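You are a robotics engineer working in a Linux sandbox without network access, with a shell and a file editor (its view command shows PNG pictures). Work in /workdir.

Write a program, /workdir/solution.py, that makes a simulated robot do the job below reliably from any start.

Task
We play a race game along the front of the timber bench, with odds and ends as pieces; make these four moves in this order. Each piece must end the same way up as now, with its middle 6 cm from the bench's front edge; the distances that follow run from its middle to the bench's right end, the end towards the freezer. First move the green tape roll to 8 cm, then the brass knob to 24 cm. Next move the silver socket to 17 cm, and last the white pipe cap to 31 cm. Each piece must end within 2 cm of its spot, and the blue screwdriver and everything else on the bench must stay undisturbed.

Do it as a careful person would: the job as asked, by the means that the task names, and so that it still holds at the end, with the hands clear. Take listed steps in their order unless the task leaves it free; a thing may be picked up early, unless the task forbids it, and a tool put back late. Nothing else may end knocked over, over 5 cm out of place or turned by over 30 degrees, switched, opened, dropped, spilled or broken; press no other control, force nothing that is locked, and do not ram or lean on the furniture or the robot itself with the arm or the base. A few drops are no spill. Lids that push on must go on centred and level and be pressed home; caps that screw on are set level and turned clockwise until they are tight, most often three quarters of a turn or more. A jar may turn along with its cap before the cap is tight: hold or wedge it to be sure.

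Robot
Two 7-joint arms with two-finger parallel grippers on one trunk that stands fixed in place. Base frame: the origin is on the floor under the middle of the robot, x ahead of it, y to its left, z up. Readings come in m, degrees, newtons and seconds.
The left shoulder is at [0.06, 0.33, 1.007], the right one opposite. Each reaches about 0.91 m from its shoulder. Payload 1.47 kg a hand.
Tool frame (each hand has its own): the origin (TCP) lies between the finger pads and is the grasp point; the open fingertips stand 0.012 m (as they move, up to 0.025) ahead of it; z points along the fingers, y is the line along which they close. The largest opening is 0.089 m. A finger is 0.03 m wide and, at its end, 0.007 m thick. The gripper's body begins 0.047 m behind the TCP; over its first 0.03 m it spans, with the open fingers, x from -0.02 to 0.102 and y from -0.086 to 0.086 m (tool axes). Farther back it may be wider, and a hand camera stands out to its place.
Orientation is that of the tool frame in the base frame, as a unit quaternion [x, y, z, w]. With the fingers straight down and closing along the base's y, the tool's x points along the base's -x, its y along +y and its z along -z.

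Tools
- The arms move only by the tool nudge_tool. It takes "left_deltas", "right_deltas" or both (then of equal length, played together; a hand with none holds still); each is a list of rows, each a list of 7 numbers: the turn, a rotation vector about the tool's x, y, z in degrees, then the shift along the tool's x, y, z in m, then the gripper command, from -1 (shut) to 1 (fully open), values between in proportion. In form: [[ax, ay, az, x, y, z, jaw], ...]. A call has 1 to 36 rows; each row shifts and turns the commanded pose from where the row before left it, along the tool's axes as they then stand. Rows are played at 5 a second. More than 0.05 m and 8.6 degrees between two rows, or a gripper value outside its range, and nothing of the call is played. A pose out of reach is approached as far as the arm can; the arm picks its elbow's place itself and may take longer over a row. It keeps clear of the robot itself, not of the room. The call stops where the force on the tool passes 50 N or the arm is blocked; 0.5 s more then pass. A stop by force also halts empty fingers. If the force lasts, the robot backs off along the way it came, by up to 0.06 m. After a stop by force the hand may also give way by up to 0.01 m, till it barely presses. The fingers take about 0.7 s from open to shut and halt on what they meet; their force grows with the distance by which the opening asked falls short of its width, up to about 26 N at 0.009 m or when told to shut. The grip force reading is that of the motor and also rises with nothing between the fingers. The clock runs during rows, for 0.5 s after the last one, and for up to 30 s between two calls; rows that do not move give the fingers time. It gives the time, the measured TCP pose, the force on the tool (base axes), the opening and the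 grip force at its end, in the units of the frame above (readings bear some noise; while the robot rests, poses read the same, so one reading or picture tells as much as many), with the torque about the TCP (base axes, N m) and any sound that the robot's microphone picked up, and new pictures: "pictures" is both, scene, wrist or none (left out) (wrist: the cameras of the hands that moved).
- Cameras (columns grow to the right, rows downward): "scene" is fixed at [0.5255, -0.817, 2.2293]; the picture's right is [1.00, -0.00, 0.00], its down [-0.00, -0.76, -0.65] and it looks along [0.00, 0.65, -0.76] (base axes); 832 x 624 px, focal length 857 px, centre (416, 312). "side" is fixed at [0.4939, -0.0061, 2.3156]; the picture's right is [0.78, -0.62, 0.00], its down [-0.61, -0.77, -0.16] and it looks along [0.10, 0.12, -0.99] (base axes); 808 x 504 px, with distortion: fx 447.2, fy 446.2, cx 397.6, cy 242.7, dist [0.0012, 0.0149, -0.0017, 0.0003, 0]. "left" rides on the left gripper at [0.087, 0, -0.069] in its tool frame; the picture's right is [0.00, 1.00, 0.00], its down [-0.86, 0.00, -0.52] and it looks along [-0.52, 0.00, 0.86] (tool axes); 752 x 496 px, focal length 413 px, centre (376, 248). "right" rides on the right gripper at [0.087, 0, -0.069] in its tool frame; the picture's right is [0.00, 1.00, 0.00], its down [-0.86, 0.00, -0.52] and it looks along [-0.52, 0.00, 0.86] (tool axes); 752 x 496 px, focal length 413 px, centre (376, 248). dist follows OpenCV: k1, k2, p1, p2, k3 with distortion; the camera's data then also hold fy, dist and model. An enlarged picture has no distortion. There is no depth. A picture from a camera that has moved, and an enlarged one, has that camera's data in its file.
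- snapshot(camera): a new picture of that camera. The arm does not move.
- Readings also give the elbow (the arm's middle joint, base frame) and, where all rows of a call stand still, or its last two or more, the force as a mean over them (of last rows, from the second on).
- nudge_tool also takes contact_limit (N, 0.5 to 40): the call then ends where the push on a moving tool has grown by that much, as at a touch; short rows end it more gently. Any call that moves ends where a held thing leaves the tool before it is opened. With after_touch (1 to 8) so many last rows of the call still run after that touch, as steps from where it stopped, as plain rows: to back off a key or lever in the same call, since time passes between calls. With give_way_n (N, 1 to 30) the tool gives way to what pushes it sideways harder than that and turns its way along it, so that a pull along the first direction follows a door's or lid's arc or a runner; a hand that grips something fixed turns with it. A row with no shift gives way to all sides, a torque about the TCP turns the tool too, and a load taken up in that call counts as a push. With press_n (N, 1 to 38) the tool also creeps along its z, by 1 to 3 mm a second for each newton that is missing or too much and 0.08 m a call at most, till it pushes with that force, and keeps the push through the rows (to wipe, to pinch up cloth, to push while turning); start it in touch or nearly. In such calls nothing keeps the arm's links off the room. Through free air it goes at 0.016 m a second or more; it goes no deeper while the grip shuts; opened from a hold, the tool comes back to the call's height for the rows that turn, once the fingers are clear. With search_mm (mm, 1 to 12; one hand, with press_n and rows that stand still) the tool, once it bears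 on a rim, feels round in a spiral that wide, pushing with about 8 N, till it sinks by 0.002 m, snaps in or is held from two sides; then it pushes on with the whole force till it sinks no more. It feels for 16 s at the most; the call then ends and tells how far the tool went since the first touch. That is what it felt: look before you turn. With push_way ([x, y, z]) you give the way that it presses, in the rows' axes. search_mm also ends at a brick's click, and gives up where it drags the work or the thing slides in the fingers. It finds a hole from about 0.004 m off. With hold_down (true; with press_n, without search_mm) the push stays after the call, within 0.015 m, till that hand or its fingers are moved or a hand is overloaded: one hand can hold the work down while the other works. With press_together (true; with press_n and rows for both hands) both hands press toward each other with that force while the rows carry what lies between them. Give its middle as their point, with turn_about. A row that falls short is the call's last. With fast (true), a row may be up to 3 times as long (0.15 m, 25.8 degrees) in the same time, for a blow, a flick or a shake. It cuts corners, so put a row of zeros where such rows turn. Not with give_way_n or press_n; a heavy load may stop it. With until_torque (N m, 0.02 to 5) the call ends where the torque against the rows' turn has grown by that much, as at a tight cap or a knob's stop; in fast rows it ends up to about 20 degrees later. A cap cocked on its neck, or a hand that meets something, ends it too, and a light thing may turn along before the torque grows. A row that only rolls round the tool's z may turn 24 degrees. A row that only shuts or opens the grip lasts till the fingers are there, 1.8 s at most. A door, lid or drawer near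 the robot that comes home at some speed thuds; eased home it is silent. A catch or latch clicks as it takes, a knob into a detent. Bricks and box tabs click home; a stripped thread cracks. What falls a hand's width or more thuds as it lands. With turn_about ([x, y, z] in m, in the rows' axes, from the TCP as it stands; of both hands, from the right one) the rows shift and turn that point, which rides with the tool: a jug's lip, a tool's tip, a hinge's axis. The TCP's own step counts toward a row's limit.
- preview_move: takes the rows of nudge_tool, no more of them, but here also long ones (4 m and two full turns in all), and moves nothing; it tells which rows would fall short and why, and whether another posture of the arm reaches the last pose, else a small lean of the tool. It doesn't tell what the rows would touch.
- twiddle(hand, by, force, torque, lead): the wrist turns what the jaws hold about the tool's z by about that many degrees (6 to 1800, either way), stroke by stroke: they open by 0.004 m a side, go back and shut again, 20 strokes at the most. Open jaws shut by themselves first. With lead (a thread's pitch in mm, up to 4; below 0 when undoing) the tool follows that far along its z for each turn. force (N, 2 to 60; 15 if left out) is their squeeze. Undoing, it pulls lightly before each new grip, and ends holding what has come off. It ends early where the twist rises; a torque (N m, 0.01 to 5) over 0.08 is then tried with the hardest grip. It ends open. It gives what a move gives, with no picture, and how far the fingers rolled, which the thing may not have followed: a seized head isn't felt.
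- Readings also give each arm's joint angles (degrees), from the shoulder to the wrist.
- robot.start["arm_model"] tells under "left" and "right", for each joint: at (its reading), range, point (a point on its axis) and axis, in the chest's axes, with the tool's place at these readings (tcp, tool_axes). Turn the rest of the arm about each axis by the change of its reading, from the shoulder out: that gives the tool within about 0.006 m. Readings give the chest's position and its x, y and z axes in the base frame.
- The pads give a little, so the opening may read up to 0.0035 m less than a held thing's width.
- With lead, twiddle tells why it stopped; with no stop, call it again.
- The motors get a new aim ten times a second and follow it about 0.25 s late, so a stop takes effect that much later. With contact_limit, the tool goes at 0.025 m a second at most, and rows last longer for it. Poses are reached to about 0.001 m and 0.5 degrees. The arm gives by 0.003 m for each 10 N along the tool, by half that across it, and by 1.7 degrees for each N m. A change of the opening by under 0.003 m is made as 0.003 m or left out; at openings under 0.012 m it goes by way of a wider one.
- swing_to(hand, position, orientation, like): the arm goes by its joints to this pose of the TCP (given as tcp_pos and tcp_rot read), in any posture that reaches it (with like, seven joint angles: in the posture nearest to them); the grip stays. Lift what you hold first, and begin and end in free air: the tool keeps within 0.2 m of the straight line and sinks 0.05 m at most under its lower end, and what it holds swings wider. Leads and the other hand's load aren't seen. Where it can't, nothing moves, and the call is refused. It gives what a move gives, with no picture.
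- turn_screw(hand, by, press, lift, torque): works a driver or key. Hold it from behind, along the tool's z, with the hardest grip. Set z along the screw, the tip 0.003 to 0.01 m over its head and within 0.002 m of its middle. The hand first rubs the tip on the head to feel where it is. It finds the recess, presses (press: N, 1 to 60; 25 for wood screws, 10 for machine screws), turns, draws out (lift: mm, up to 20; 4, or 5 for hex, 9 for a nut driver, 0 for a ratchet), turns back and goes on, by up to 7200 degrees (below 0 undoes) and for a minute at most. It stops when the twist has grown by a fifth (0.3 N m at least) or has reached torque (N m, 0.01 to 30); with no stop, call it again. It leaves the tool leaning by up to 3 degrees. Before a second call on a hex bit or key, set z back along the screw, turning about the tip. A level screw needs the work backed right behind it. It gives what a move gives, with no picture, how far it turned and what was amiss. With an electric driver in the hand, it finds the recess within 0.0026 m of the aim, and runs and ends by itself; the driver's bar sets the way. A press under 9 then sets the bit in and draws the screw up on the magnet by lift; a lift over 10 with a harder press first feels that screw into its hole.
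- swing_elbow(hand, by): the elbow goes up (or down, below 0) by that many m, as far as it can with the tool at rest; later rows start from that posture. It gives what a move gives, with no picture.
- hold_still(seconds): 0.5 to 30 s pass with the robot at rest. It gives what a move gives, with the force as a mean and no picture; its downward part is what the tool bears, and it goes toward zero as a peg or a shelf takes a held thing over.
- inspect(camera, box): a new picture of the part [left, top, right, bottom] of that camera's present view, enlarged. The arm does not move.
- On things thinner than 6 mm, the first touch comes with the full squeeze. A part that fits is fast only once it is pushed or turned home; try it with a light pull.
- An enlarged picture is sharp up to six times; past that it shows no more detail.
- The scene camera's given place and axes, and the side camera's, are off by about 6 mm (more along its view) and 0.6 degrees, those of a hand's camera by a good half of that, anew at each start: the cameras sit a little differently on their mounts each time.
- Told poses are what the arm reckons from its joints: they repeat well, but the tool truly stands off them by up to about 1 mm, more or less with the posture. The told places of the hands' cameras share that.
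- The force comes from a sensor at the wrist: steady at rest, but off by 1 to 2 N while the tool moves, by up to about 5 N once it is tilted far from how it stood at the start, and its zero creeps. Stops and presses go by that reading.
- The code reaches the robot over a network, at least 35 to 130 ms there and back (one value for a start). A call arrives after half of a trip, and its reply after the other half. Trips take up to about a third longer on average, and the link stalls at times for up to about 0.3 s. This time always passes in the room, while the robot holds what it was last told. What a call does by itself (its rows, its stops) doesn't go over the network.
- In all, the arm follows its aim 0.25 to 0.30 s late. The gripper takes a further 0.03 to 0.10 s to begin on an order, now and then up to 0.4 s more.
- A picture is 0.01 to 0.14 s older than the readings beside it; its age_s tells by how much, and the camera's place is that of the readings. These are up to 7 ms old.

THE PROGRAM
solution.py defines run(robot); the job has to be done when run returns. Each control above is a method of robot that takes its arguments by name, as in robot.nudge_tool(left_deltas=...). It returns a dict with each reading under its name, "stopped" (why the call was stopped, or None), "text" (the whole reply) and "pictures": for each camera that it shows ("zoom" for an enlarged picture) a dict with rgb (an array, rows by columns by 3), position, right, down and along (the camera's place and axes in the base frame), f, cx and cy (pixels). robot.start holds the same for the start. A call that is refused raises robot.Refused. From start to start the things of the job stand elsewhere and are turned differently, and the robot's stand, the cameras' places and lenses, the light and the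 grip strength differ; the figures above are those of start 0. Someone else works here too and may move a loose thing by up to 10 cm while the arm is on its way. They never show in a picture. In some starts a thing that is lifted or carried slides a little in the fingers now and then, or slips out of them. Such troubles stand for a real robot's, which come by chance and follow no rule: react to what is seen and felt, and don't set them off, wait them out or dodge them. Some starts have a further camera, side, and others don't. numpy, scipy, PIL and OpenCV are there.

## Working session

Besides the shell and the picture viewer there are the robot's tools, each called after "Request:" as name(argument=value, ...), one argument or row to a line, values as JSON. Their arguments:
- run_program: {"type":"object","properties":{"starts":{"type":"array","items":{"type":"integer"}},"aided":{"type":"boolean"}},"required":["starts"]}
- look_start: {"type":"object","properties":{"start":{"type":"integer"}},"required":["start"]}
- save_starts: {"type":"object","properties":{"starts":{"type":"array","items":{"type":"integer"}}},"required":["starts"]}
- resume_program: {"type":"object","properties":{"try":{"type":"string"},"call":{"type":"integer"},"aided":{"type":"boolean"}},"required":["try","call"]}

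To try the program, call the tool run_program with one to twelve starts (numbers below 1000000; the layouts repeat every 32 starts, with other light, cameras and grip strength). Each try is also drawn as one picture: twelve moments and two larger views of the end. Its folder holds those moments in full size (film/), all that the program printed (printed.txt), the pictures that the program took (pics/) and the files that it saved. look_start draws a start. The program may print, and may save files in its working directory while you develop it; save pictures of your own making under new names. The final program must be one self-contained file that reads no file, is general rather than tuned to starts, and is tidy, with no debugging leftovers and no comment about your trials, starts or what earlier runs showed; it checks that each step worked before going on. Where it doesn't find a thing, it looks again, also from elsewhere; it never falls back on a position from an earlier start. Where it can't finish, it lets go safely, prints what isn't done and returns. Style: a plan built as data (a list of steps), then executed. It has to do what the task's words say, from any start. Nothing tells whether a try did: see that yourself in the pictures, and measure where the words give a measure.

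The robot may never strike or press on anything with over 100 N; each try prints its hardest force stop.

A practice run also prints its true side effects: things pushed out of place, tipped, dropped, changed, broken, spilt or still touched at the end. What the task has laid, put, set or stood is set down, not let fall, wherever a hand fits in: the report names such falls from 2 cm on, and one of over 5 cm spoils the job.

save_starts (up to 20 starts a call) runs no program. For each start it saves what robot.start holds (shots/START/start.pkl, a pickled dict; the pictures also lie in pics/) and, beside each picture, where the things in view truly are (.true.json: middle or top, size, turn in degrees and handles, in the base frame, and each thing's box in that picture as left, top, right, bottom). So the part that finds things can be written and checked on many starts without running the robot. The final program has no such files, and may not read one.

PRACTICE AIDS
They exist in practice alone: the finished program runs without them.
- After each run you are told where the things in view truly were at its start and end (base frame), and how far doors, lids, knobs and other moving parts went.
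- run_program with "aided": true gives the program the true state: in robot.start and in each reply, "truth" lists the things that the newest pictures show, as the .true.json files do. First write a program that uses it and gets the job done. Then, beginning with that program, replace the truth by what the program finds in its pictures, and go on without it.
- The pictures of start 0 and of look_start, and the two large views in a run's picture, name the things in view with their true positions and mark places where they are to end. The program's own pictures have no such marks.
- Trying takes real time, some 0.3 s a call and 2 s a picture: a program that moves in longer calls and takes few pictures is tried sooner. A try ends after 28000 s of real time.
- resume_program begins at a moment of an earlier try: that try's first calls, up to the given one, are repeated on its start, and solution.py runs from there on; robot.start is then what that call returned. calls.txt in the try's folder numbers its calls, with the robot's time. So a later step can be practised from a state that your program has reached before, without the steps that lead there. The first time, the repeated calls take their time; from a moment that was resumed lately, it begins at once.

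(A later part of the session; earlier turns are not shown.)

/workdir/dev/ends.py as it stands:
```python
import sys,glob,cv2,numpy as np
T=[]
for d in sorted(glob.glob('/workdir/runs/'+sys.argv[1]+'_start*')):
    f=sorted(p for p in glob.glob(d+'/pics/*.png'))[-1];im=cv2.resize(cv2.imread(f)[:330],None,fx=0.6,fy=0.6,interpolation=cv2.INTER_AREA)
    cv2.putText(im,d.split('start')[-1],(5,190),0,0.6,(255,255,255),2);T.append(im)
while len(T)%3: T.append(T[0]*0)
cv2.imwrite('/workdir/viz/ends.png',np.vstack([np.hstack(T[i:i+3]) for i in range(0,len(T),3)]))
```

Request:
run_program(
  starts=[1022,1023,1024,1025,1026,1027,1028,1029,1030,1031],
)

```text
start 1022: the program ran to its end; ended at 169 s after 83 calls; force stops 0; side effects: none; picture: runs/021_start1022/film.png
truly, at the start (base frame, m): tape roll middle [0.689, -0.081, 1.08], turned 0.0 degrees; cabinet knob middle [0.614, 0.018, 1.083], turned -19.0 degrees; socket middle [0.614, -0.091, 1.085], turned 69.0 degrees; pipe cap middle [0.657, 0.079, 1.081], turned 83.0 degrees; screwdriver middle [0.644, 0.269, 1.085], turned -126.0 degrees
truly, at the end (base frame, m): tape roll middle [0.637, -0.31, 1.08], turned -10.0 degrees; cabinet knob middle [0.64, -0.15, 1.083], turned -7.0 degrees; socket middle [0.64, -0.222, 1.085], turned 64.0 degrees; pipe cap middle [0.641, -0.082, 1.081], turned 68.0 degrees; screwdriver middle [0.644, 0.269, 1.085], turned -126.0 degrees; screwdriver middle [0.61, 0.5, 1.085], turned -90.0 degrees
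truly, parts that move: black chest second drawer slides from 0 (shut) to 213 (open) mm: 0 at the start, 0 to 0 on the way, 0 at the end; black chest third drawer slides from 0 (shut) to 213 (open) mm: 0 at the start, 0 to 0 on the way, 0 at the end; black chest bottom drawer slides from 0 (shut) to 213 (open) mm: 0 at the start, 0 to 0 on the way, 0 at the end; black chest fourth drawer slides from 0 (shut) to 213 (open) mm: 0 at the start, 0 to 0 on the way, 0 at the end; black chest top drawer slides from 0 (shut) to 213 (open) mm: 0 at the start, 0 to 0 on the way, 0 at the end
All four pieces stand on their spots.

start 1023: the program ran to its end; ended at 127 s after 61 calls; force stops 0; side effects: none; picture: runs/021_start1023/film.png
truly, at the start (base frame, m): tape roll middle [0.401, -0.59, 1.08], turned -164.0 degrees; cabinet knob middle [0.484, -0.47, 1.083], turned -112.0 degrees; socket middle [0.546, -0.39, 1.085], turned 179.0 degrees; pipe cap middle [0.793, -0.254, 1.081], turned 167.0 degrees; screwdriver middle [0.664, -0.297, 1.085], turned -135.0 degrees
truly, at the end (base frame, m): tape roll middle [0.305, -0.671, 1.08], turned 179.0 degrees; cabinet knob middle [0.419, -0.559, 1.083], turned -117.0 degrees; socket middle [0.369, -0.608, 1.085], turned 170.0 degrees; pipe cap middle [0.467, -0.507, 1.081], turned 161.0 degrees; screwdriver middle [0.664, -0.297, 1.085], turned -135.0 degrees; black chest second drawer middle [0.676, -0.52, 1.22], slid to 0.0 (shut 0.0, open 0.213); black chest third drawer middle [0.677, -0.521, 1.305], slid to 0.0 (shut 0.0, open 0.213); black chest bottom drawer middle [0.676, -0.52, 1.126], slid to 0.0 (shut 0.0, open 0.213); black chest fourth drawer middle [0.68, -0.524, 1.377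], slid to 0.0 (shut 0.0, open 0.213)
truly, parts that move: black chest second drawer slides from 0 (shut) to 213 (open) mm: 0 at the start, 0 to 0 on the way, 0 at the end; black chest third drawer slides from 0 (shut) to 213 (open) mm: 0 at the start, 0 to 0 on the way, 0 at the end; black chest bottom drawer slides from 0 (shut) to 213 (open) mm: 0 at the start, 0 to 0 on the way, 0 at the end; black chest fourth drawer slides from 0 (shut) to 213 (open) mm: 0 at the start, 0 to 0 on the way, 0 at the end; black chest top drawer slides from 0 (shut) to 213 (open) mm: 0 at the start, 0 to 0 on the way, 0 at the end
All four pieces stand on their spots.

start 1024: the program ran to its end; ended at 161 s after 67 calls; force stops 0; side effects: none; picture: runs/021_start1024/film.png
truly, at the start (base frame, m): tape roll middle [0.655, -0.098, 1.08], turned -96.0 degrees; cabinet knob middle [0.601, 0.09, 1.083], turned -65.0 degrees; socket middle [0.696, 0.01, 1.085], turned -60.0 degrees; pipe cap middle [0.684, 0.369, 1.081], turned 83.0 degrees; screwdriver middle [0.621, 0.249, 1.085], turned 88.0 degrees
truly, at the end (base frame, m): tape roll middle [0.641, -0.262, 1.08], turned -106.0 degrees; cabinet knob middle [0.643, -0.101, 1.083], turned -71.0 degrees; socket middle [0.642, -0.17, 1.085], turned -60.0 degrees; pipe cap middle [0.642, -0.03, 1.081], turned 73.0 degrees; screwdriver middle [0.621, 0.249, 1.085], turned 88.0 degrees; screwdriver middle [0.61, 0.55, 1.085], turned -90.0 degrees
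truly, parts that move: black chest second drawer slides from 0 (shut) to 213 (open) mm: 0 at the start, 0 to 0 on the way, 0 at the end; black chest third drawer slides from 0 (shut) to 213 (open) mm: 0 at the start, 0 to 0 on the way, 0 at the end; black chest bottom drawer slides from 0 (shut) to 213 (open) mm: 0 at the start, 0 to 0 on the way, 0 at the end; black chest fourth drawer slides from 0 (shut) to 213 (open) mm: 0 at the start, 0 to 0 on the way, 0 at the end; black chest top drawer slides from 0 (shut) to 213 (open) mm: 0 at the start, 0 to 0 on the way, 0 at the end
All four pieces stand on their spots.

start 1025: the program ran to its end; ended at 143 s after 65 calls; force stops 0; side effects: none; picture: runs/021_start1025/film.png
truly, at the start (base frame, m): tape roll middle [0.62, -0.064, 1.08], turned 97.0 degrees; cabinet knob middle [0.595, 0.068, 1.083], turned 117.0 degrees; socket middle [0.667, 0.242, 1.085], turned -17.0 degrees; pipe cap middle [0.694, 0.055, 1.081], turned 156.0 degrees; screwdriver middle [0.604, 0.306, 1.085], turned 86.0 degrees
truly, at the end (base frame, m): tape roll middle [0.641, -0.26, 1.08], turned 87.0 degrees; cabinet knob middle [0.641, -0.1, 1.083], turned 107.0 degrees; socket middle [0.638, -0.17, 1.085], turned -52.0 degrees; pipe cap middle [0.643, -0.029, 1.081], turned 157.0 degrees; screwdriver middle [0.604, 0.306, 1.085], turned 86.0 degrees; screwdriver middle [0.61, 0.55, 1.085], turned -90.0 degrees
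truly, parts that move: black chest second drawer slides from 0 (shut) to 213 (open) mm: 0 at the start, 0 to 0 on the way, 0 at the end; black chest third drawer slides from 0 (shut) to 213 (open) mm: 0 at the start, 0 to 0 on the way, 0 at the end; black chest bottom drawer slides from 0 (shut) to 213 (open) mm: 0 at the start, 0 to 0 on the way, 0 at the end; black chest fourth drawer slides from 0 (shut) to 213 (open) mm: 0 at the start, 0 to 0 on the way, 0 at the end; black chest top drawer slides from 0 (shut) to 213 (open) mm: 0 at the start, 0 to 0 on the way, 0 at the end
All four pieces stand on their spots.

start 1026: the program ran to its end; ended at 146 s after 65 calls; force stops 0; side effects: none; picture: runs/021_start1026/film.png
truly, at the start (base frame, m): tape roll middle [0.693, -0.095, 1.08], turned -95.0 degrees; cabinet knob middle [0.725, -0.206, 1.083], turned 105.0 degrees; socket middle [0.65, 0.096, 1.085], turned 30.0 degrees; pipe cap middle [0.738, 0.244, 1.081], turned -180.0 degrees; screwdriver middle [0.665, 0.244, 1.085], turned 81.0 degrees
truly, at the end (base frame, m): tape roll middle [0.69, -0.311, 1.08], turned -110.0 degrees; cabinet knob middle [0.691, -0.151, 1.083], turned 109.0 degrees; socket middle [0.69, -0.221, 1.085], turned 3.0 degrees; pipe cap middle [0.692, -0.081, 1.081], turned 162.0 degrees; screwdriver middle [0.665, 0.244, 1.085], turned 81.0 degrees; screwdriver middle [0.66, 0.5, 1.085], turned -90.0 degrees
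truly, parts that move: black chest second drawer slides from 0 (shut) to 213 (open) mm: 0 at the start, 0 to 0 on the way, 0 at the end; black chest third drawer slides from 0 (shut) to 213 (open) mm: 0 at the start, 0 to 0 on the way, 0 at the end; black chest bottom drawer slides from 0 (shut) to 213 (open) mm: 0 at the start, 0 to 0 on the way, 0 at the end; black chest fourth drawer slides from 0 (shut) to 213 (open) mm: 0 at the start, 0 to 0 on the way, 0 at the end; black chest top drawer slides from 0 (shut) to 213 (open) mm: 0 at the start, 0 to 0 on the way, 0 at the end
All four pieces stand on their spots.

start 1027: the program ran to its end; ended at 145 s after 65 calls; force stops 0; side effects: none; picture: runs/021_start1027/film.png
truly, at the start (base frame, m): tape roll middle [0.615, -0.112, 1.08], turned -99.0 degrees; cabinet knob middle [0.57, 0.067, 1.083], turned -88.0 degrees; socket middle [0.637, 0.08, 1.085], turned 166.0 degrees; pipe cap middle [0.63, 0.138, 1.081], turned 59.0 degrees; screwdriver middle [0.58, 0.214, 1.085], turned -90.0 degrees; black chest second drawer middle [0.746, 0.01, 1.22], slid to 0.0 (shut 0.0, open 0.213); black chest third drawer middle [0.748, 0.01, 1.305], slid to 0.0 (shut 0.0, open 0.213)
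truly, at the end (base frame, m): tape roll middle [0.592, -0.36, 1.08], turned -114.0 degrees; cabinet knob middle [0.592, -0.201, 1.083], turned -88.0 degrees; socket middle [0.592, -0.27, 1.085], turned 146.0 degrees; pipe cap middle [0.591, -0.131, 1.081], turned 45.0 degrees; screwdriver middle [0.58, 0.214, 1.085], turned -90.0 degrees; screwdriver middle [0.56, 0.45, 1.085], turned -90.0 degrees; hardware pack middle [0.67, 0.45, 1.125], turned -76.0 degrees; shop rag middle [0.594, 0.65, 1.071], its own corners [[0.541, 0.749, 1.071], [0.549, 0.55, 1.071], [0.554, 0.548, 1.073], [0.542, 0.746, 1.074]], 52% lying open
truly, parts that move: black chest second drawer slides from 0 (shut) to 213 (open) mm: 0 at the start, 0 to 0 on the way, 0 at the end; black chest third drawer slides from 0 (shut) to 213 (open) mm: 0 at the start, 0 to 0 on the way, 0 at the end; black chest bottom drawer slides from 0 (shut) to 213 (open) mm: 0 at the start, 0 to 0 on the way, 0 at the end; black chest fourth drawer slides from 0 (shut) to 213 (open) mm: 0 at the start, 0 to 0 on the way, 0 at the end; black chest top drawer slides from 0 (shut) to 213 (open) mm: 0 at the start, 0 to 0 on the way, 0 at the end
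All four pieces stand on their spots.

start 1028: the program ran to its end; ended at 177 s after 70 calls; force stops 0; side effects: none; picture: runs/021_start1028/film.png
truly, at the start (base frame, m): tape roll middle [0.672, -0.05, 1.08], turned -177.0 degrees; cabinet knob middle [0.682, 0.035, 1.083], turned -180.0 degrees; socket middle [0.733, 0.181, 1.085], turned 61.0 degrees; pipe cap middle [0.736, 0.27, 1.081], turned 167.0 degrees; screwdriver middle [0.68, 0.246, 1.085], turned -90.0 degrees
truly, at the end (base frame, m): tape roll middle [0.69, -0.312, 1.08], turned 159.0 degrees; cabinet knob middle [0.69, -0.151, 1.083], turned 166.0 degrees; socket middle [0.697, -0.222, 1.085], turned 41.0 degrees; pipe cap middle [0.694, -0.081, 1.081], turned 145.0 degrees; screwdriver middle [0.68, 0.246, 1.085], turned -90.0 degrees; screwdriver middle [0.66, 0.5, 1.085], turned -90.0 degrees
truly, parts that move: black chest second drawer slides from 0 (shut) to 213 (open) mm: 0 at the start, 0 to 0 on the way, 0 at the end; black chest third drawer slides from 0 (shut) to 213 (open) mm: 0 at the start, 0 to 0 on the way, 0 at the end; black chest bottom drawer slides from 0 (shut) to 213 (open) mm: 0 at the start, 0 to 0 on the way, 0 at the end; black chest fourth drawer slides from 0 (shut) to 213 (open) mm: 0 at the start, 0 to 0 on the way, 0 at the end; black chest top drawer slides from 0 (shut) to 213 (open) mm: 0 at the start, 0 to 0 on the way, 0 at the end
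All four pieces stand on their spots.

start 1029: the program ran to its end; ended at 150 s after 65 calls; force stops 0; side effects: none; picture: runs/021_start1029/film.png
truly, at the start (base frame, m): tape roll middle [0.676, -0.129, 1.08], turned -90.0 degrees; cabinet knob middle [0.608, -0.021, 1.083], turned 167.0 degrees; socket middle [0.668, -0.017, 1.085], turned 95.0 degrees; pipe cap middle [0.701, 0.218, 1.081], turned 160.0 degrees; screwdriver middle [0.63, 0.212, 1.085], turned -90.0 degrees
truly, at the end (base frame, m): tape roll middle [0.643, -0.361, 1.08], turned -105.0 degrees; cabinet knob middle [0.641, -0.202, 1.083], turned 161.0 degrees; socket middle [0.64, -0.27, 1.085], turned 72.0 degrees; pipe cap middle [0.643, -0.132, 1.081], turned 137.0 degrees; screwdriver middle [0.63, 0.212, 1.085], turned -90.0 degrees; screwdriver middle [0.61, 0.45, 1.085], turned -90.0 degrees; hardware pack middle [0.72, 0.45, 1.125], turned -76.0 degrees
truly, parts that move: black chest second drawer slides from 0 (shut) to 213 (open) mm: 0 at the start, 0 to 0 on the way, 0 at the end; black chest third drawer slides from 0 (shut) to 213 (open) mm: 0 at the start, 0 to 0 on the way, 0 at the end; black chest bottom drawer slides from 0 (shut) to 213 (open) mm: -0 at the start, -0 to -0 on the way, -0 at the end; black chest fourth drawer slides from 0 (shut) to 213 (open) mm: 0 at the start, 0 to 0 on the way, 0 at the end; black chest top drawer slides from 0 (shut) to 213 (open) mm: 0 at the start, 0 to 0 on the way, 0 at the end
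All four pieces stand on their spots.

start 1030: the program ran to its end; ended at 150 s after 71 calls; force stops 0; side effects: none; picture: runs/021_start1030/film.png
truly, at the start (base frame, m): tape roll middle [0.686, -0.155, 1.08], turned 2.0 degrees; cabinet knob middle [0.692, -0.073, 1.083], turned -118.0 degrees; socket middle [0.677, 0.041, 1.085], turned -146.0 degrees; pipe cap middle [0.609, 0.177, 1.081], turned 154.0 degrees; screwdriver middle [0.689, 0.317, 1.085], turned 101.0 degrees
truly, at the end (base frame, m): tape roll middle [0.64, -0.309, 1.08], turned -13.0 degrees; cabinet knob middle [0.646, -0.149, 1.083], turned -126.0 degrees; socket middle [0.642, -0.22, 1.085], turned -170.0 degrees; pipe cap middle [0.639, -0.08, 1.081], turned 140.0 degrees; screwdriver middle [0.689, 0.317, 1.085], turned 101.0 degrees; screwdriver middle [0.61, 0.5, 1.085], turned -90.0 degrees
truly, parts that move: black chest second drawer slides from 0 (shut) to 213 (open) mm: 0 at the start, 0 to 0 on the way, 0 at the end; black chest third drawer slides from 0 (shut) to 213 (open) mm: 0 at the start, 0 to 0 on the way, 0 at the end; black chest bottom drawer slides from 0 (shut) to 213 (open) mm: -0 at the start, -0 to -0 on the way, -0 at the end; black chest fourth drawer slides from 0 (shut) to 213 (open) mm: 0 at the start, 0 to 0 on the way, 0 at the end; black chest top drawer slides from 0 (shut) to 213 (open) mm: 0 at the start, 0 to 0 on the way, 0 at the end
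All four pieces stand on their spots.

start 1031: the program ran to its end; ended at 123 s after 61 calls; force stops 0; side effects: none; picture: runs/021_start1031/film.png
truly, at the start (base frame, m): tape roll middle [0.542, 0.42, 1.08], turned 146.0 degrees; cabinet knob middle [0.353, 0.487, 1.083], turned -133.0 degrees; socket middle [0.35, 0.585, 1.085], turned 111.0 degrees; pipe cap middle [0.433, 0.542, 1.081], turned -149.0 degrees; screwdriver middle [0.225, 0.666, 1.085], turned -45.0 degrees
truly, at the end (base frame, m): tape roll middle [0.637, 0.269, 1.08], turned 147.0 degrees; cabinet knob middle [0.524, 0.383, 1.083], turned -134.0 degrees; socket middle [0.573, 0.333, 1.085], turned 102.0 degrees; pipe cap middle [0.475, 0.434, 1.081], turned -150.0 degrees; screwdriver middle [0.225, 0.666, 1.085], turned -45.0 degrees; black chest second drawer middle [0.485, 0.641, 1.22], slid to 0.0 (shut 0.0, open 0.213); black chest third drawer middle [0.486, 0.642, 1.305], slid to 0.0 (shut 0.0, open 0.213); black chest bottom drawer middle [0.484, 0.64, 1.126], slid to 0.0 (shut 0.0, open 0.213); black chest fourth drawer middle [0.489, 0.645, 1.377], slid to 0.0 (shut 0.0, open 0.213); black chest top drawer middle [0.489, 0.645, 1.436], slid to 0.0 (shut 0.0, open 0.213)
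truly, parts that move: black chest second drawer slides from 0 (shut) to 213 (open) mm: 0 at the start, 0 to 0 on the way, 0 at the end; black chest third drawer slides from 0 (shut) to 213 (open) mm: 0 at the start, 0 to 0 on the way, 0 at the end; black chest bottom drawer slides from 0 (shut) to 213 (open) mm: 0 at the start, 0 to 0 on the way, 0 at the end; black chest fourth drawer slides from 0 (shut) to 213 (open) mm: 0 at the start, 0 to 0 on the way, 0 at the end; black chest top drawer slides from 0 (shut) to 213 (open) mm: 0 at the start, 0 to 0 on the way, 0 at the end
All four pieces stand on their spots.
```

```bash
cd /workdir && python - <<'E'
import numpy as np
def T(u0,v0): return [(u0+.06,v0+d) for d in (.08,.24,.17,.31)]
D={1022:(T(.58,-.39),[(.637,-.31),(.64,-.15),(.64,-.222),(.641,-.082)]),
1023:([(.304,-.672),(.417,-.559),(.368,-.608),(.467,-.509)],[(.305,-.671),(.419,-.559),(.369,-.608),(.467,-.507)]),
1024:(T(.58,-.34),[(.641,-.262),(.643,-.101),(.642,-.17),(.642,-.03)]),
1025:(T(.58,-.34),[(.641,-.26),(.641,-.1),(.638,-.17),(.643,-.029)]),
1026:(T(.63,-.39),[(.69,-.311),(.691,-.151),(.69,-.221),(.692,-.081)]),
1027:(T(.53,-.44),[(.592,-.36),(.592,-.201),(.592,-.27),(.591,-.131)]),
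1028:(T(.63,-.39),[(.69,-.312),(.69,-.151),(.697,-.222),(.694,-.081)]),
1029:(T(.58,-.44),[(.643,-.361),(.641,-.202),(.64,-.27),(.643,-.132)]),
1030:(T(.58,-.39),[(.64,-.309),(.646,-.149),(.642,-.22),(.639,-.08)]),
1031:([(.636,.269),(.523,.382),(.573,.332),(.474,.431)],[(.637,.269),(.524,.383),(.573,.333),(.475,.434)])}
for k,(t,e) in D.items(): print(k,np.round(1000*np.linalg.norm(np.array(t)-np.array(e),axis=1),1))
E
python dev/ends.py 021; cp viz/ends.png viz/ends021.png; python dev/ends.py 020; cp viz/ends.png viz/ends020.png; ls runs/021_start1022; cut -c1-220 runs/021_start1022/calls.txt | head -100
```

```text
1022 [3.  0.  2.  2.2]
1023 [1.4 2.  1.  2. ]
1024 [2.2 3.2 2.  2. ]
1025 [1.  1.  2.  3.2]
1026 [1.  1.4 1.  2.2]
1027 [2.  2.2 2.  1.4]
1028 [2.  1.  7.3 4.1]
1029 [3.2 2.2 0.  3.6]
1030 [1.  6.1 2.  1. ]
1031 [1.  1.4 1.  3.2]
calls.txt
film
film.png
pics
printed.txt
solution.py
1 4.2 s nudge_tool
2 6.6 s nudge_tool
3 6.7 s snapshot
4 8.5 s nudge_tool
5 8.6 s snapshot
6 11.8 s nudge_tool
7 15.6 s nudge_tool
8 15.8 s snapshot
9 18.6 s nudge_tool
10 18.8 s snapshot
11 24.7 s nudge_tool
12 27.9 s nudge_tool
13 28.0 s snapshot
14 31.5 s nudge_tool
15 31.6 s snapshot
16 33.8 s nudge_tool
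17 36.8 s nudge_tool
18 37.8 s nudge_tool
19 44.5 s nudge_tool
20 46.3 s nudge_tool
21 47.3 s nudge_tool
22 49.3 s nudge_tool
23 49.4 s snapshot
24 53.2 s nudge_tool
25 53.2 s snapshot
26 56.4 s nudge_tool
27 56.4 s snapshot
28 58.6 s nudge_tool
29 61.4 s nudge_tool
30 62.6 s nudge_tool
31 67.7 s nudge_tool
32 69.5 s nudge_tool
33 71.0 s nudge_tool
34 72.8 s nudge_tool
35 72.8 s snapshot
36 75.9 s nudge_tool
37 76.0 s snapshot
38 79.0 s nudge_tool
39 79.1 s snapshot
40 81.2 s nudge_tool
41 84.0 s nudge_tool
42 85.2 s nudge_tool
43 92.0 s nudge_tool
44 93.8 s nudge_tool
45 94.8 s nudge_tool
46 96.6 s nudge_tool
47 96.7 s snapshot
48 100.3 s nudge_tool
49 100.4 s snapshot
50 102.6 s nudge_tool
51 105.4 s nudge_tool
52 107.0 s nudge_tool
53 108.9 s nudge_tool
54 110.1 s nudge_tool
55 111.9 s nudge_tool
56 112.0 s snapshot
57 114.3 s nudge_tool
58 114.3 s snapshot
59 116.7 s nudge_tool
60 119.7 s nudge_tool
61 120.7 s nudge_tool
62 123.7 s nudge_tool
63 125.5 s nudge_tool
64 126.5 s nudge_tool
65 128.5 s nudge_tool
66 128.6 s snapshot
67 133.1 s nudge_tool
68 136.9 s nudge_tool
69 137.0 s snapshot
70 140.1 s nudge_tool
71 140.2 s snapshot
72 142.7 s nudge_tool
73 145.7 s nudge_tool
74 146.7 s nudge_tool
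75 151.6 s nudge_tool
76 153.3 s nudge_tool
77 154.3 s nudge_tool
78 156.3 s nudge_tool
79 156.4 s snapshot
80 161.5 s nudge_tool
81 164.8 s nudge_tool
82 164.9 s snapshot
83 168.9 s nudge_tool
```

```bash
cd /workdir && cat src/d_act.py
```

```text
# ------------------------------------------------------------------ acting

class Stuck(Exception):
    """A step can't be done."""


class Arm:
    """One arm with its gripper and its camera."""

    def __init__(self, robot, hand):
        self.robot, self.hand, self.readings = robot, hand, robot.start
        self.gap, self.holding = FULL_GAP, None
        self.open_pictures = [robot.start["pictures"][hand]]
        self.told_mount = Camera.as_told(self.open_pictures[0]).within(*tool_pose(robot.start, hand))
        self.mount = fit_mount(self.told_mount, self.open_pictures)

    def pose(self, frame):
        position, axes = tool_pose(self.readings, self.hand)
        axes = frame.axes.T @ axes
        angles = np.arctan2(-axes[2, 0], -axes[2, 2]), np.arctan2(-axes[0, 1], axes[1, 1])
        return np.r_[frame.from_base(position), np.degrees(angles)]

    def last_joint(self):
        return self.readings[self.hand + "_joint angles"][-1]

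    def miss(self, frame, pose):
        """How far the hand is from a pose, in m; a degree counts as a millimetre."""
        return np.linalg.norm((self.pose(frame) - pose) * [1, 1, 1, 0.001, 0.001])

    def play(self, rows, **options):
        """Plays rows of turn and shift with the present opening; tells whether they ran to their end."""
        jaw = float(np.clip(2 * self.gap / FULL_GAP - 1, -1, 1))
        rows = [[*map(float, row), jaw] for row in rows]
        for first in range(0, len(rows), 36):
            self.readings = self.robot.nudge_tool(**{self.hand + "_deltas": rows[first:first + 36]}, **options)
            if self.readings["stopped"]:
                return False
        return True

    def go(self, frame, path, step, **options):
        """Moves straight from pose to pose, by `step` m a row at most, and comes to rest."""
        position, axes = tool_pose(self.readings, self.hand)
        rows = []
        for pose in path:
            shift = frame.to_base(pose[:3]) - position
            turn = Rotation.from_matrix(axes.T @ frame.axes @ tool_axes(pose)).as_rotvec(degrees=True)
            count = int(max(np.linalg.norm(shift) / step, np.linalg.norm(turn) / 7)) + 1
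            for _ in range(count):
                rows.append([*turn / count, *shift @ axes / count])
                axes = axes @ Rotation.from_rotvec(turn / count, degrees=True).as_matrix()
            position = position + shift
        return self.play(rows + [np.zeros(6)], **options)

    def travel(self, frame, pose):
        """Goes to a pose in free air; all but short ways lead high along the bench's edge."""
        path = [pose]
        if self.miss(frame, pose) > 0.02:
            path = [np.r_[min(u, 0.03), v, max(h, 0.1), lean, yaw]
                    for u, v, h, lean, yaw in (self.pose(frame), pose)] + path
        return self.go(frame, path, 0.035)

    def set_gap(self, gap):
        self.gap = gap
        self.play([np.zeros(6)])

    def grips(self, piece):
        return abs(self.readings[self.hand + "_finger_gap"] - 2 * piece.radius) < 0.0045

    def let_go(self, frame):
        """Opens round what the hand holds and draws back from it."""
        self.set_gap(open_gap(self.holding))
        self.holding = None
        self.go(frame, [drawn_back(self.pose(frame), HOVER)], 0.01)

    def picture(self):
        picture = self.robot.snapshot(camera=self.hand)["pictures"][self.hand]
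        if self.gap == FULL_GAP and len(self.open_pictures) < 4:
            self.open_pictures.append(picture)
            self.mount = fit_mount(self.told_mount, self.open_pictures)
        return View(picture, self.readings, self.hand, self.mount)


@dataclass(frozen=True)
class Sighting:
    place: np.ndarray
    doubt: float  # about how far off the place may be
    match: float

    def outdoes(self, older):
        """Whether this shows the same place more sharply, or a new place that can be believed."""
        apart = np.linalg.norm((self.place - older.place)[:2])
        if apart < 3 * (self.doubt + older.doubt):
            return self.doubt < 1.3 * older.doubt
        return apart < 0.12 or self.match > older.match


class Job:
    """The steps of the plan, and what has been seen so far."""

    CLOSE_ENOUGH = 0.008
    STRAYED = 0.013
    ATTEMPTS = 14

    def __init__(self, robot):
        self.arms = {hand: Arm(robot, hand) for hand in SHOULDERS}
        self.frame = guess_bench([robot.start["pictures"][name] for name in ("scene", "left", "right")])
        self.seen = {}
        self.spots = {}  # of the pieces whose turn has come, in their order
        self.placed = set()
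        self.awkward = []  # (hand, pose) where an arm fell short or was stopped

    # --- getting about

    def effort(self, hand, poses):
        cost = strain(hand, self.frame, poses)
        for awkward_hand, pose in self.awkward:
            if awkward_hand == hand:
                cost = cost + 8 * np.exp(-(((poses - pose) / [0.05, 0.05, 0.08, 6, 12]) ** 2).sum(-1))
        return cost

    def rest_pose(self, arm, lean=10, outward=40):
        """A pose before the arm's own shoulder, clear of the bench and of the other arm's work."""
        side = 1 if arm.hand == "left" else -1
        yaw = outward * side - np.degrees(self.frame.yaw)
        return np.r_[self.frame.from_base([0.30, 0.36 * side, 1.25]), lean, yaw]

    def park(self, arm):
        if arm.miss(self.frame, self.rest_pose(arm)) > 0.03:
            arm.travel(self.frame, self.rest_pose(arm))

    def bring(self, hand, pose, gap):
        """Takes a hand to a pose, with the other one out of its way; tells whether it got there."""
        arm = self.arms[hand]
        self.park(self.arms["left" if hand == "right" else "right"])
        arm.gap = gap
        if arm.travel(self.frame, pose) and arm.miss(self.frame, pose) < 0.006:
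            return True
        self.awkward.append((hand, pose))
        return False

    # --- looking

    def view_of(self, v, stand_off=0.06, favourite=None):
        hand, pose = viewpoint(v, stand_off, lambda hand, poses: self.effort(hand, poses) - 8 * (hand == favourite))
        self.bring(hand, pose, FULL_GAP)
        return self.arms[hand].picture()

    def take_in(self, view):
        """Notes the things that a view shows, where it shows them better than before or elsewhere."""
        camera = view.camera.within(self.frame.origin, self.frame.axes)
        colours = view.colours(camera)
        finds = {name: find_piece(piece, camera, colours) for name, piece in PIECES.items()}
        finds[SCREWDRIVER] = find_screwdriver(camera, colours)
        claimed = []  # one thing can pass for another, so a place goes to its best match
        for name, (place, match) in sorted(finds.items(), key=lambda find: -find[1][1]):
            if match < (PIECES[name].least_match if name in PIECES else SCREWDRIVER_LEAST_MATCH):
                continue
            if any(lump.distance(np.r_[place[:2], 0]) < 0.008 for lump in claimed):
                continue
            claimed += lumps_of(name, place)
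            sight = camera.position - [*place[:2], 0.015]
            sighting = Sighting(place, 0.004 * (sight @ sight) / sight[2] / match, match)
            if name not in self.seen or sighting.outdoes(self.seen[name]):
                self.seen[name] = sighting

    def search(self, names, near=0.4):
        """Looks from one place after another, the nearest first, till all these things are found."""
        lookouts = sorted([near, 0.08, 0.2, 0.32, 0.44, 0.56, 0.68, 0.76], key=lambda v: abs(v - near))
        for stand_off, v in itertools.product((0.05, 0.11), lookouts):
            if all(name in self.seen for name in names):
                return
            self.take_in(self.view_of(v, stand_off))
        missing = [name for name in names if name not in self.seen]
        if missing:
            raise Stuck("can't find the " + " or the ".join(missing) + " standing on the bench")

    def look_for(self, name, view):
        """Finds a piece afresh: in this view, or else by searching."""
        last = self.seen.pop(name)
        self.take_in(view)
        self.search([name], last.place[1])
        return self.seen[name].place

    def lumps(self, *without):
        return [lump for name, sighting in self.seen.items() if name not in without
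                for lump in lumps_of(name, sighting.place)]

    # --- handling

    def grip_for(self, name, end, start=None, without=None):
        start = self.seen[name].place if start is None else start
        lumps = self.lumps(name, without)
        grip = best_grip(PIECES[name], start, end, lumps, self.effort)
        room = min(lump.distance(np.r_[end, 0], PIECES[name].radius) for lump in lumps)
        return grip if room > 0.003 else replace(grip, cost=np.inf)

    def free_places(self, name, near):
        """A few roomy places for a piece, the nearest to v = near first."""
        places = grid((0.05, 0.09), np.arange(0.06, 0.75, 0.03), [0])
        room = np.min([lump.distance(places, PIECES[name].radius) for lump in self.lumps(name)], 0)
        return sorted(places[room > 0.02, :2], key=lambda place: abs(place[1] - near))[:8]

    def due(self):
        """The earliest piece that is off its spot; one that has been seen on it gets more leeway."""
        for name, spot in self.spots.items():
            leeway = self.STRAYED if name in self.placed else self.CLOSE_ENOUGH
            if np.linalg.norm(self.seen[name].place - spot) > leeway:
                self.placed.discard(name)
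                return name
            self.placed.add(name)
        return None

    def next_trip(self, name):
        """The piece and grip that bring a move on: straight there, by a stop-over, or making room first."""
        here, spot = self.seen[name].place, self.spots[name]
        direct = self.grip_for(name, spot)
        trips = [(direct.cost, name, direct)]
        if direct.cost > 25:
            for stop in self.free_places(name, (here[1] + spot[1]) / 2):
                first = self.grip_for(name, stop)
                trips.append((10 + first.cost + self.grip_for(name, spot, start=stop).cost, name, first))
        if min(trip[0] for trip in trips) == np.inf:
            earlier = itertools.takewhile(lambda other: other != name, self.spots)
            for other in sorted(PIECES.keys() - {name, *earlier}):
                if self.grip_for(name, spot, without=other).cost < np.inf:
                    grips = [self.grip_for(other, place) for place in self.free_places(other, self.seen[other].place[1])
                             if min(np.linalg.norm(place - here), np.linalg.norm(place - spot)) > 0.09]
                    trips += [(grip.cost, other, grip) for grip in grips]
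        cost, name, grip = min(trips, key=lambda trip: trip[0])
        if cost == np.inf:
            raise Stuck(f"the hand has no room to take the {name} or to set it down")
        return name, grip

    def hover(self, grip):
        return self.bring(grip.hand, drawn_back(grip.pick, HOVER), open_gap(grip.piece))

    def take(self, grip):
        """From over a piece, goes down round it and shuts; tells whether the fingers have it."""
        arm, piece = self.arms[grip.hand], grip.piece
        arm.holding = piece
        if not arm.go(self.frame, [grip.pick], 0.005, contact_limit=5):
            arm.go(self.frame, [drawn_back(arm.pose(self.frame), 0.001)], 0.005)
        if arm.miss(self.frame, grip.pick) < 0.007:
            arm.set_gap(2 * piece.radius - 0.012)
            if arm.grips(piece):
                return True
        self.awkward.append((grip.hand, grip.pick))
        return False

    def carry(self, name, grip):
        """Carries the held piece to the grip's end and stands it there, unless it slips out on the way."""
        arm, path = self.arms[grip.hand], carry_path(grip, self.lumps(name))
        arm.go(self.frame, path, 0.015)
        if arm.grips(grip.piece):
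            if arm.miss(self.frame, path[-1]) > 0.007:
                self.awkward.append((grip.hand, grip.drop))
            self.lower(arm, grip.drop[2])
        self.seen[name] = Sighting(arm.pose(self.frame)[:2], np.inf, 0)

    def lower(self, arm, height):
        pose = arm.pose(self.frame)
        arm.go(self.frame, [raised(pose, height - 0.0005 - pose[2])], 0.003, contact_limit=7)

    def attempt(self, due):
        """Goes over the next piece to move, and moves it if things still lie where they were seen."""
        name, grip = self.next_trip(due)
        if not self.hover(grip):
            return
        place = self.look_for(name, self.arms[grip.hand].picture())
        if np.linalg.norm(place - grip.start) > 0.008 or self.due() != due:
            return
        grip = self.grip_for(name, grip.end)
        if grip.cost == np.inf or not self.hover(grip):
            return
        arm = self.arms[grip.hand]
        if self.take(grip):
            self.carry(name, grip)
        arm.let_go(self.frame)
        self.look_for(name, arm.picture())

    def settle(self):
        """Works on the earliest piece that is off its spot, till none is."""
        for _ in range(self.ATTEMPTS):
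            if not self.due():
                return
            self.attempt(self.due())
        if self.due():
            raise Stuck(f"the {self.due()} won't stay on its spot")

    # --- the steps

    def unwind_wrists(self):
        """Rolls a hand the long way round if its last joint would run out on the way to the pieces."""
        for arm in self.arms.values():
            if arm.last_joint() > 0:
                arm.go(self.frame, [self.rest_pose(arm, 0, outward) for outward in (-40, -180, -320)], 0.035)
            if arm.last_joint() > 0:
                raise Stuck(f"the {arm.hand} wrist won't turn")

    def survey(self):
        """Fixes the bench's front edge and right end, and finds the things of the game."""
        for v, stand_off in ((0.2, 0.12), (0.08, 0.14), (0.33, 0.16)):
            first = self.view_of(v, stand_off)
            frame, plainness = fit_bench(self.frame, first)
            if plainness > 0.3:
                break
        else:
            raise Stuck("can't make out the bench's edges")
        self.frame = frame
        views = [self.view_of(v) for v in (0.16, 0.4, 0.64)]
        self.frame = straighten_bench(self.frame, [first, *views])
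        for view in views:
            self.take_in(view)
        self.search([*PIECES, SCREWDRIVER])

    def move(self, name, spot):
        """Brings a piece to its spot, and sees it stand there."""
        self.spots[name] = np.array(spot)
        hand = self.next_trip(name)[1].hand
        self.take_in(self.view_of((self.seen[name].place[1] + spot[1]) / 2, favourite=hand))
        self.settle()

    def check(self):
        """Looks at all the pieces once more, and puts back any that has left its spot."""
        for _ in range(3):
            for name in self.spots:
                del self.seen[name]
            self.search(self.spots, np.mean([spot[1] for spot in self.spots.values()]))
            if not self.due():
                return
            self.settle()
        raise Stuck("the pieces keep leaving their spots")

    def clear_hands(self):
        for arm in self.arms.values():
            if arm.holding:
                self.lower(arm, holding_pose(arm.holding, 0, 0, *arm.pose(self.frame)[3:], 0)[2])
                arm.let_go(self.frame)
        for arm in sorted(self.arms.values(), key=lambda arm: -arm.pose(self.frame)[0]):
            self.park(arm)


FROM_FRONT_EDGE = 0.06
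PLAN = [
    ("get the wrists ready", Job.unwind_wrists, ()),
    ("find the bench and the pieces", Job.survey, ()),
    ("move the green tape roll to 8 cm", Job.move, ("green tape roll", (FROM_FRONT_EDGE, 0.08))),
    ("move the brass knob to 24 cm", Job.move, ("brass knob", (FROM_FRONT_EDGE, 0.24))),
    ("move the silver socket to 17 cm", Job.move, ("silver socket", (FROM_FRONT_EDGE, 0.17))),
    ("move the white pipe cap to 31 cm", Job.move, ("white pipe cap", (FROM_FRONT_EDGE, 0.31))),
    ("check that every piece stands on its spot", Job.check, ()),
]


def run(robot):
    job = Job(robot)
    for number, (words, step, arguments) in enumerate(PLAN):
        try:
            step(job, *arguments)
        except (Stuck, robot.Refused) as reason:
            print(f"Could not {words}: {reason}")
            print("Not done: " + "; ".join(words for words, _, _ in PLAN[number:]))
            break
    else:
        print("All four pieces stand on their spots.")
    try:
        job.clear_hands()
    except robot.Refused as reason:
        print(f"Could not take the hands clear: {reason}")
```

View /workdir/viz/ends021.png

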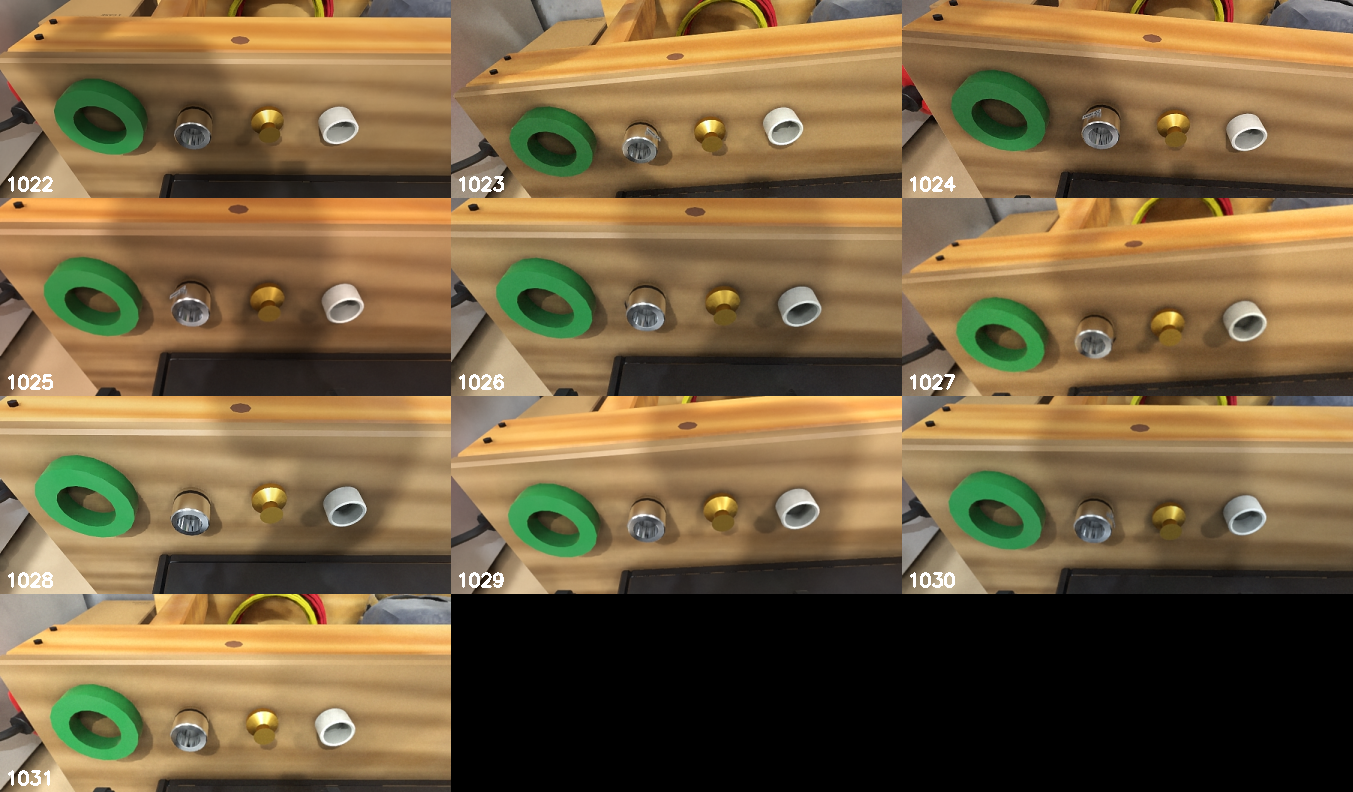

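View /workdir/viz/ends020.png

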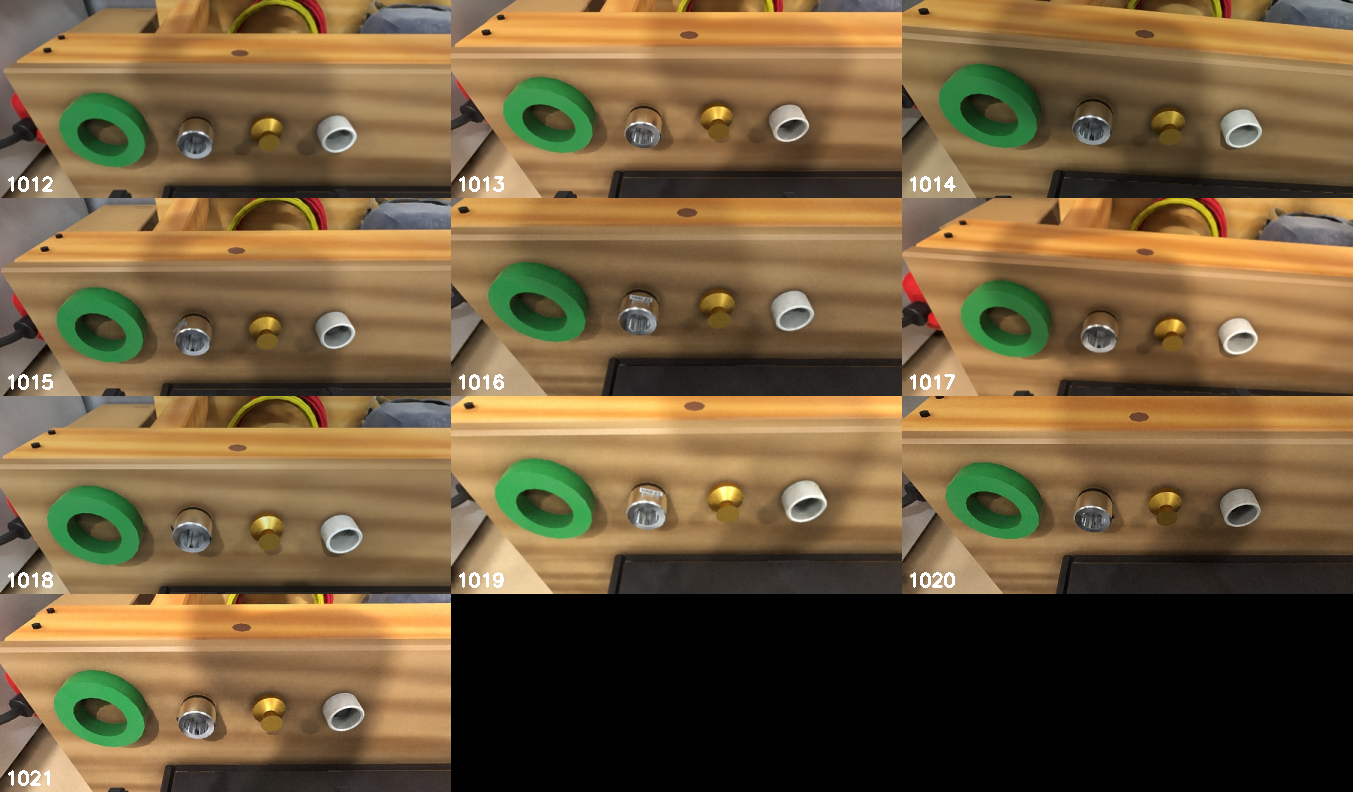

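View /workdir/runs/021_start1022/film.png

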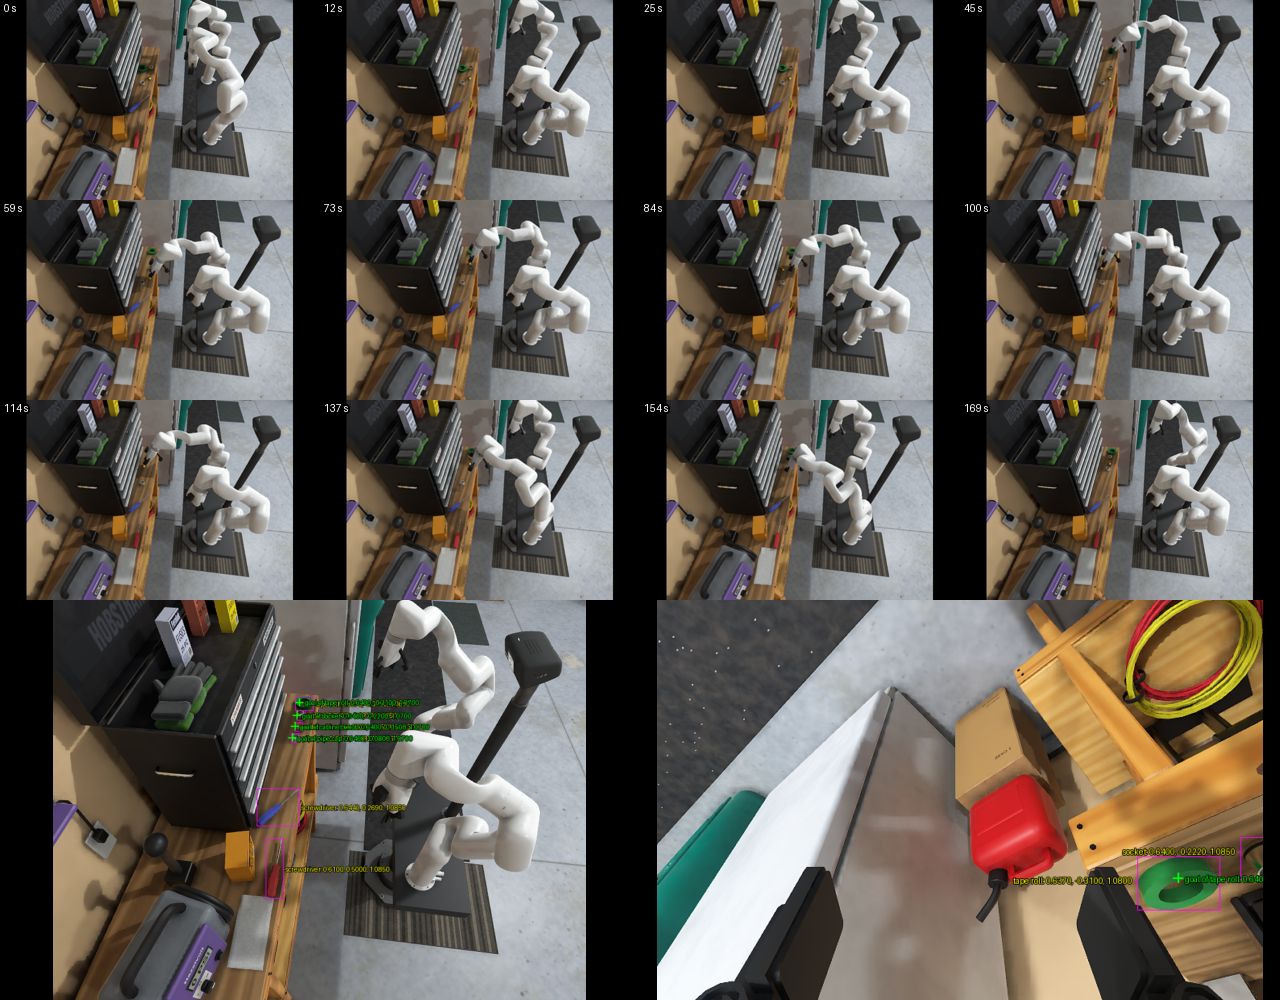

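```bash
cd /workdir && for d in runs/019_* runs/020_* runs/021_*; do echo "$d calls $(wc -l < $d/calls.txt) same=$(cmp -s $d/solution.py solution.py && echo y || echo n) $(grep -vc 'nudge_tool$\|snapshot$' $d/calls.txt) $(cat $d/printed.txt | tr '\n' ' ')"; done
```

```text
runs/019_start1000 calls 65 same=y 0 All four pieces stand on their spots. 
runs/019_start1001 calls 68 same=y 0 All four pieces stand on their spots. 
runs/019_start1002 calls 65 same=y 0 All four pieces stand on their spots. 
runs/019_start1003 calls 63 same=y 0 All four pieces stand on their spots. 
runs/019_start1004 calls 65 same=y 0 All four pieces stand on their spots. 
runs/019_start1005 calls 69 same=y 0 All four pieces stand on their spots. 
runs/019_start1006 calls 65 same=y 0 All four pieces stand on their spots. 
runs/019_start1007 calls 64 same=y 0 All four pieces stand on their spots. 
runs/019_start1008 calls 66 same=y 0 All four pieces stand on their spots. 
runs/019_start1009 calls 65 same=y 0 All four pieces stand on their spots. 
runs/019_start1010 calls 65 same=y 0 All four pieces stand on their spots. 
runs/019_start1011 calls 66 same=y 0 All four pieces stand on their spots. 
runs/020_start1012 calls 64 same=y 0 All four pieces stand on their spots. 
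runs/020_start1013 calls 63 same=y 0 All four pieces stand on their spots. 
runs/020_start1014 calls 65 same=y 0 All four pieces stand on their spots. 
runs/020_start1015 calls 63 same=y 0 All four pieces stand on their spots. 
runs/020_start1016 calls 65 same=y 0 All four pieces stand on their spots. 
runs/020_start1017 calls 66 same=y 0 All four pieces stand on their spots. 
runs/020_start1018 calls 70 same=y 0 All four pieces stand on their spots. 
runs/020_start1019 calls 66 same=y 0 All four pieces stand on their spots. 
runs/020_start1020 calls 62 same=y 0 All four pieces stand on their spots. 
runs/020_start1021 calls 66 same=y 0 All four pieces stand on their spots. 
runs/021_start1022 calls 83 same=y 0 All four pieces stand on their spots. 
runs/021_start1023 calls 61 same=y 0 All four pieces stand on their spots. 
runs/021_start1024 calls 67 same=y 0 All four pieces stand on their spots. 
runs/021_start1025 calls 65 same=y 0 All four pieces stand on their spots. 
runs/021_start1026 calls 65 same=y 0 All four pieces stand on their spots. 
runs/021_start1027 calls 65 same=y 0 All four pieces stand on their spots. 
runs/021_start1028 calls 70 same=y 0 All four pieces stand on their spots. 
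runs/021_start1029 calls 65 same=y 0 All four pieces stand on their spots. 
runs/021_start1030 calls 71 same=y 0 All four pieces stand on their spots. 
runs/021_start1031 calls 61 same=y 0 All four pieces stand on their spots. 
```

```bash
cd /workdir && ls runs/021_start1022/pics | grep png | tr '\n' ' '; python - <<'E'
import glob,cv2,numpy as np
fs=[f for f in sorted(glob.glob('/workdir/runs/021_start1022/pics/*.png')) if 'scene' not in f and 'side' not in f]
fs=fs[-15:]
T=[]
for f in fs:
    im=cv2.resize(cv2.imread(f),None,fx=0.55,fy=0.55,interpolation=cv2.INTER_AREA)
    cv2.putText(im,f.split('/')[-1],(5,20),0,0.6,(255,255,255),2);T.append(im)
while len(T)%4: T.append(T[0]*0)
cv2.imwrite('/workdir/viz/t1022.png',np.vstack([np.hstack(T[i:i+4]) for i in range(0,len(T),4)]))
E
echo; python - <<'E'
import glob
# count the runs of >=6 consecutive moving calls between pictures (one per pick-and-place)
for d in sorted(glob.glob('/workdir/runs/019_*')+glob.glob('/workdir/runs/02[01]_*')):
    s=''.join('s' if 'snapshot' in l else 'n' for l in open(d+'/calls.txt'))
    r=[len(x) for x in s.split('s')]
    print(d.split('/')[-1],[x for x in r[1:] if x>=4])
E
```

```text
000_left.png 000_right.png 000_scene.png 000_side.png 004_right.png 006_right.png 010_left.png 013_left.png 017_right.png 020_right.png 030_right.png 033_right.png 035_right.png 046_right.png 048_right.png 051_right.png 061_right.png 064_right.png 072_right.png 075_right.png 085_right.png 089_left.png 091_left.png 101_left.png 105_right.png 
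019_start1000 [7, 7, 8, 7]
019_start1001 [7, 7, 8, 8]
019_start1002 [7, 7, 8, 7]
019_start1003 [7, 6, 7, 7]
019_start1004 [7, 7, 8, 7]
019_start1005 [7, 6, 7, 7]
019_start1006 [7, 7, 8, 7]
019_start1007 [7, 7, 7, 7]
019_start1008 [7, 7, 8, 8]
019_start1009 [7, 7, 7, 8]
019_start1010 [7, 7, 8, 7]
019_start1011 [7, 6, 8, 7]
020_start1012 [7, 7, 7, 7]
020_start1013 [7, 7, 8, 7]
020_start1014 [7, 7, 8, 7]
020_start1015 [7, 7, 8, 7]
020_start1016 [7, 7, 8, 7]
020_start1017 [7, 7, 8, 7]
020_start1018 [7, 7, 5, 7, 7]
020_start1019 [7, 7, 7, 7]
020_start1020 [7, 7, 7, 7]
020_start1021 [7, 7, 7, 7]
021_start1022 [7, 7, 7, 6, 7, 7]
021_start1023 [7, 7, 7, 8]
021_start1024 [7, 7, 7, 8]
021_start1025 [7, 7, 8, 7]
021_start1026 [7, 7, 8, 7]
021_start1027 [7, 7, 8, 7]
021_start1028 [7, 7, 9, 8]
021_start1029 [7, 7, 7, 8]
021_start1030 [7, 5, 6, 7, 7]
021_start1031 [7, 7, 8, 7]
```

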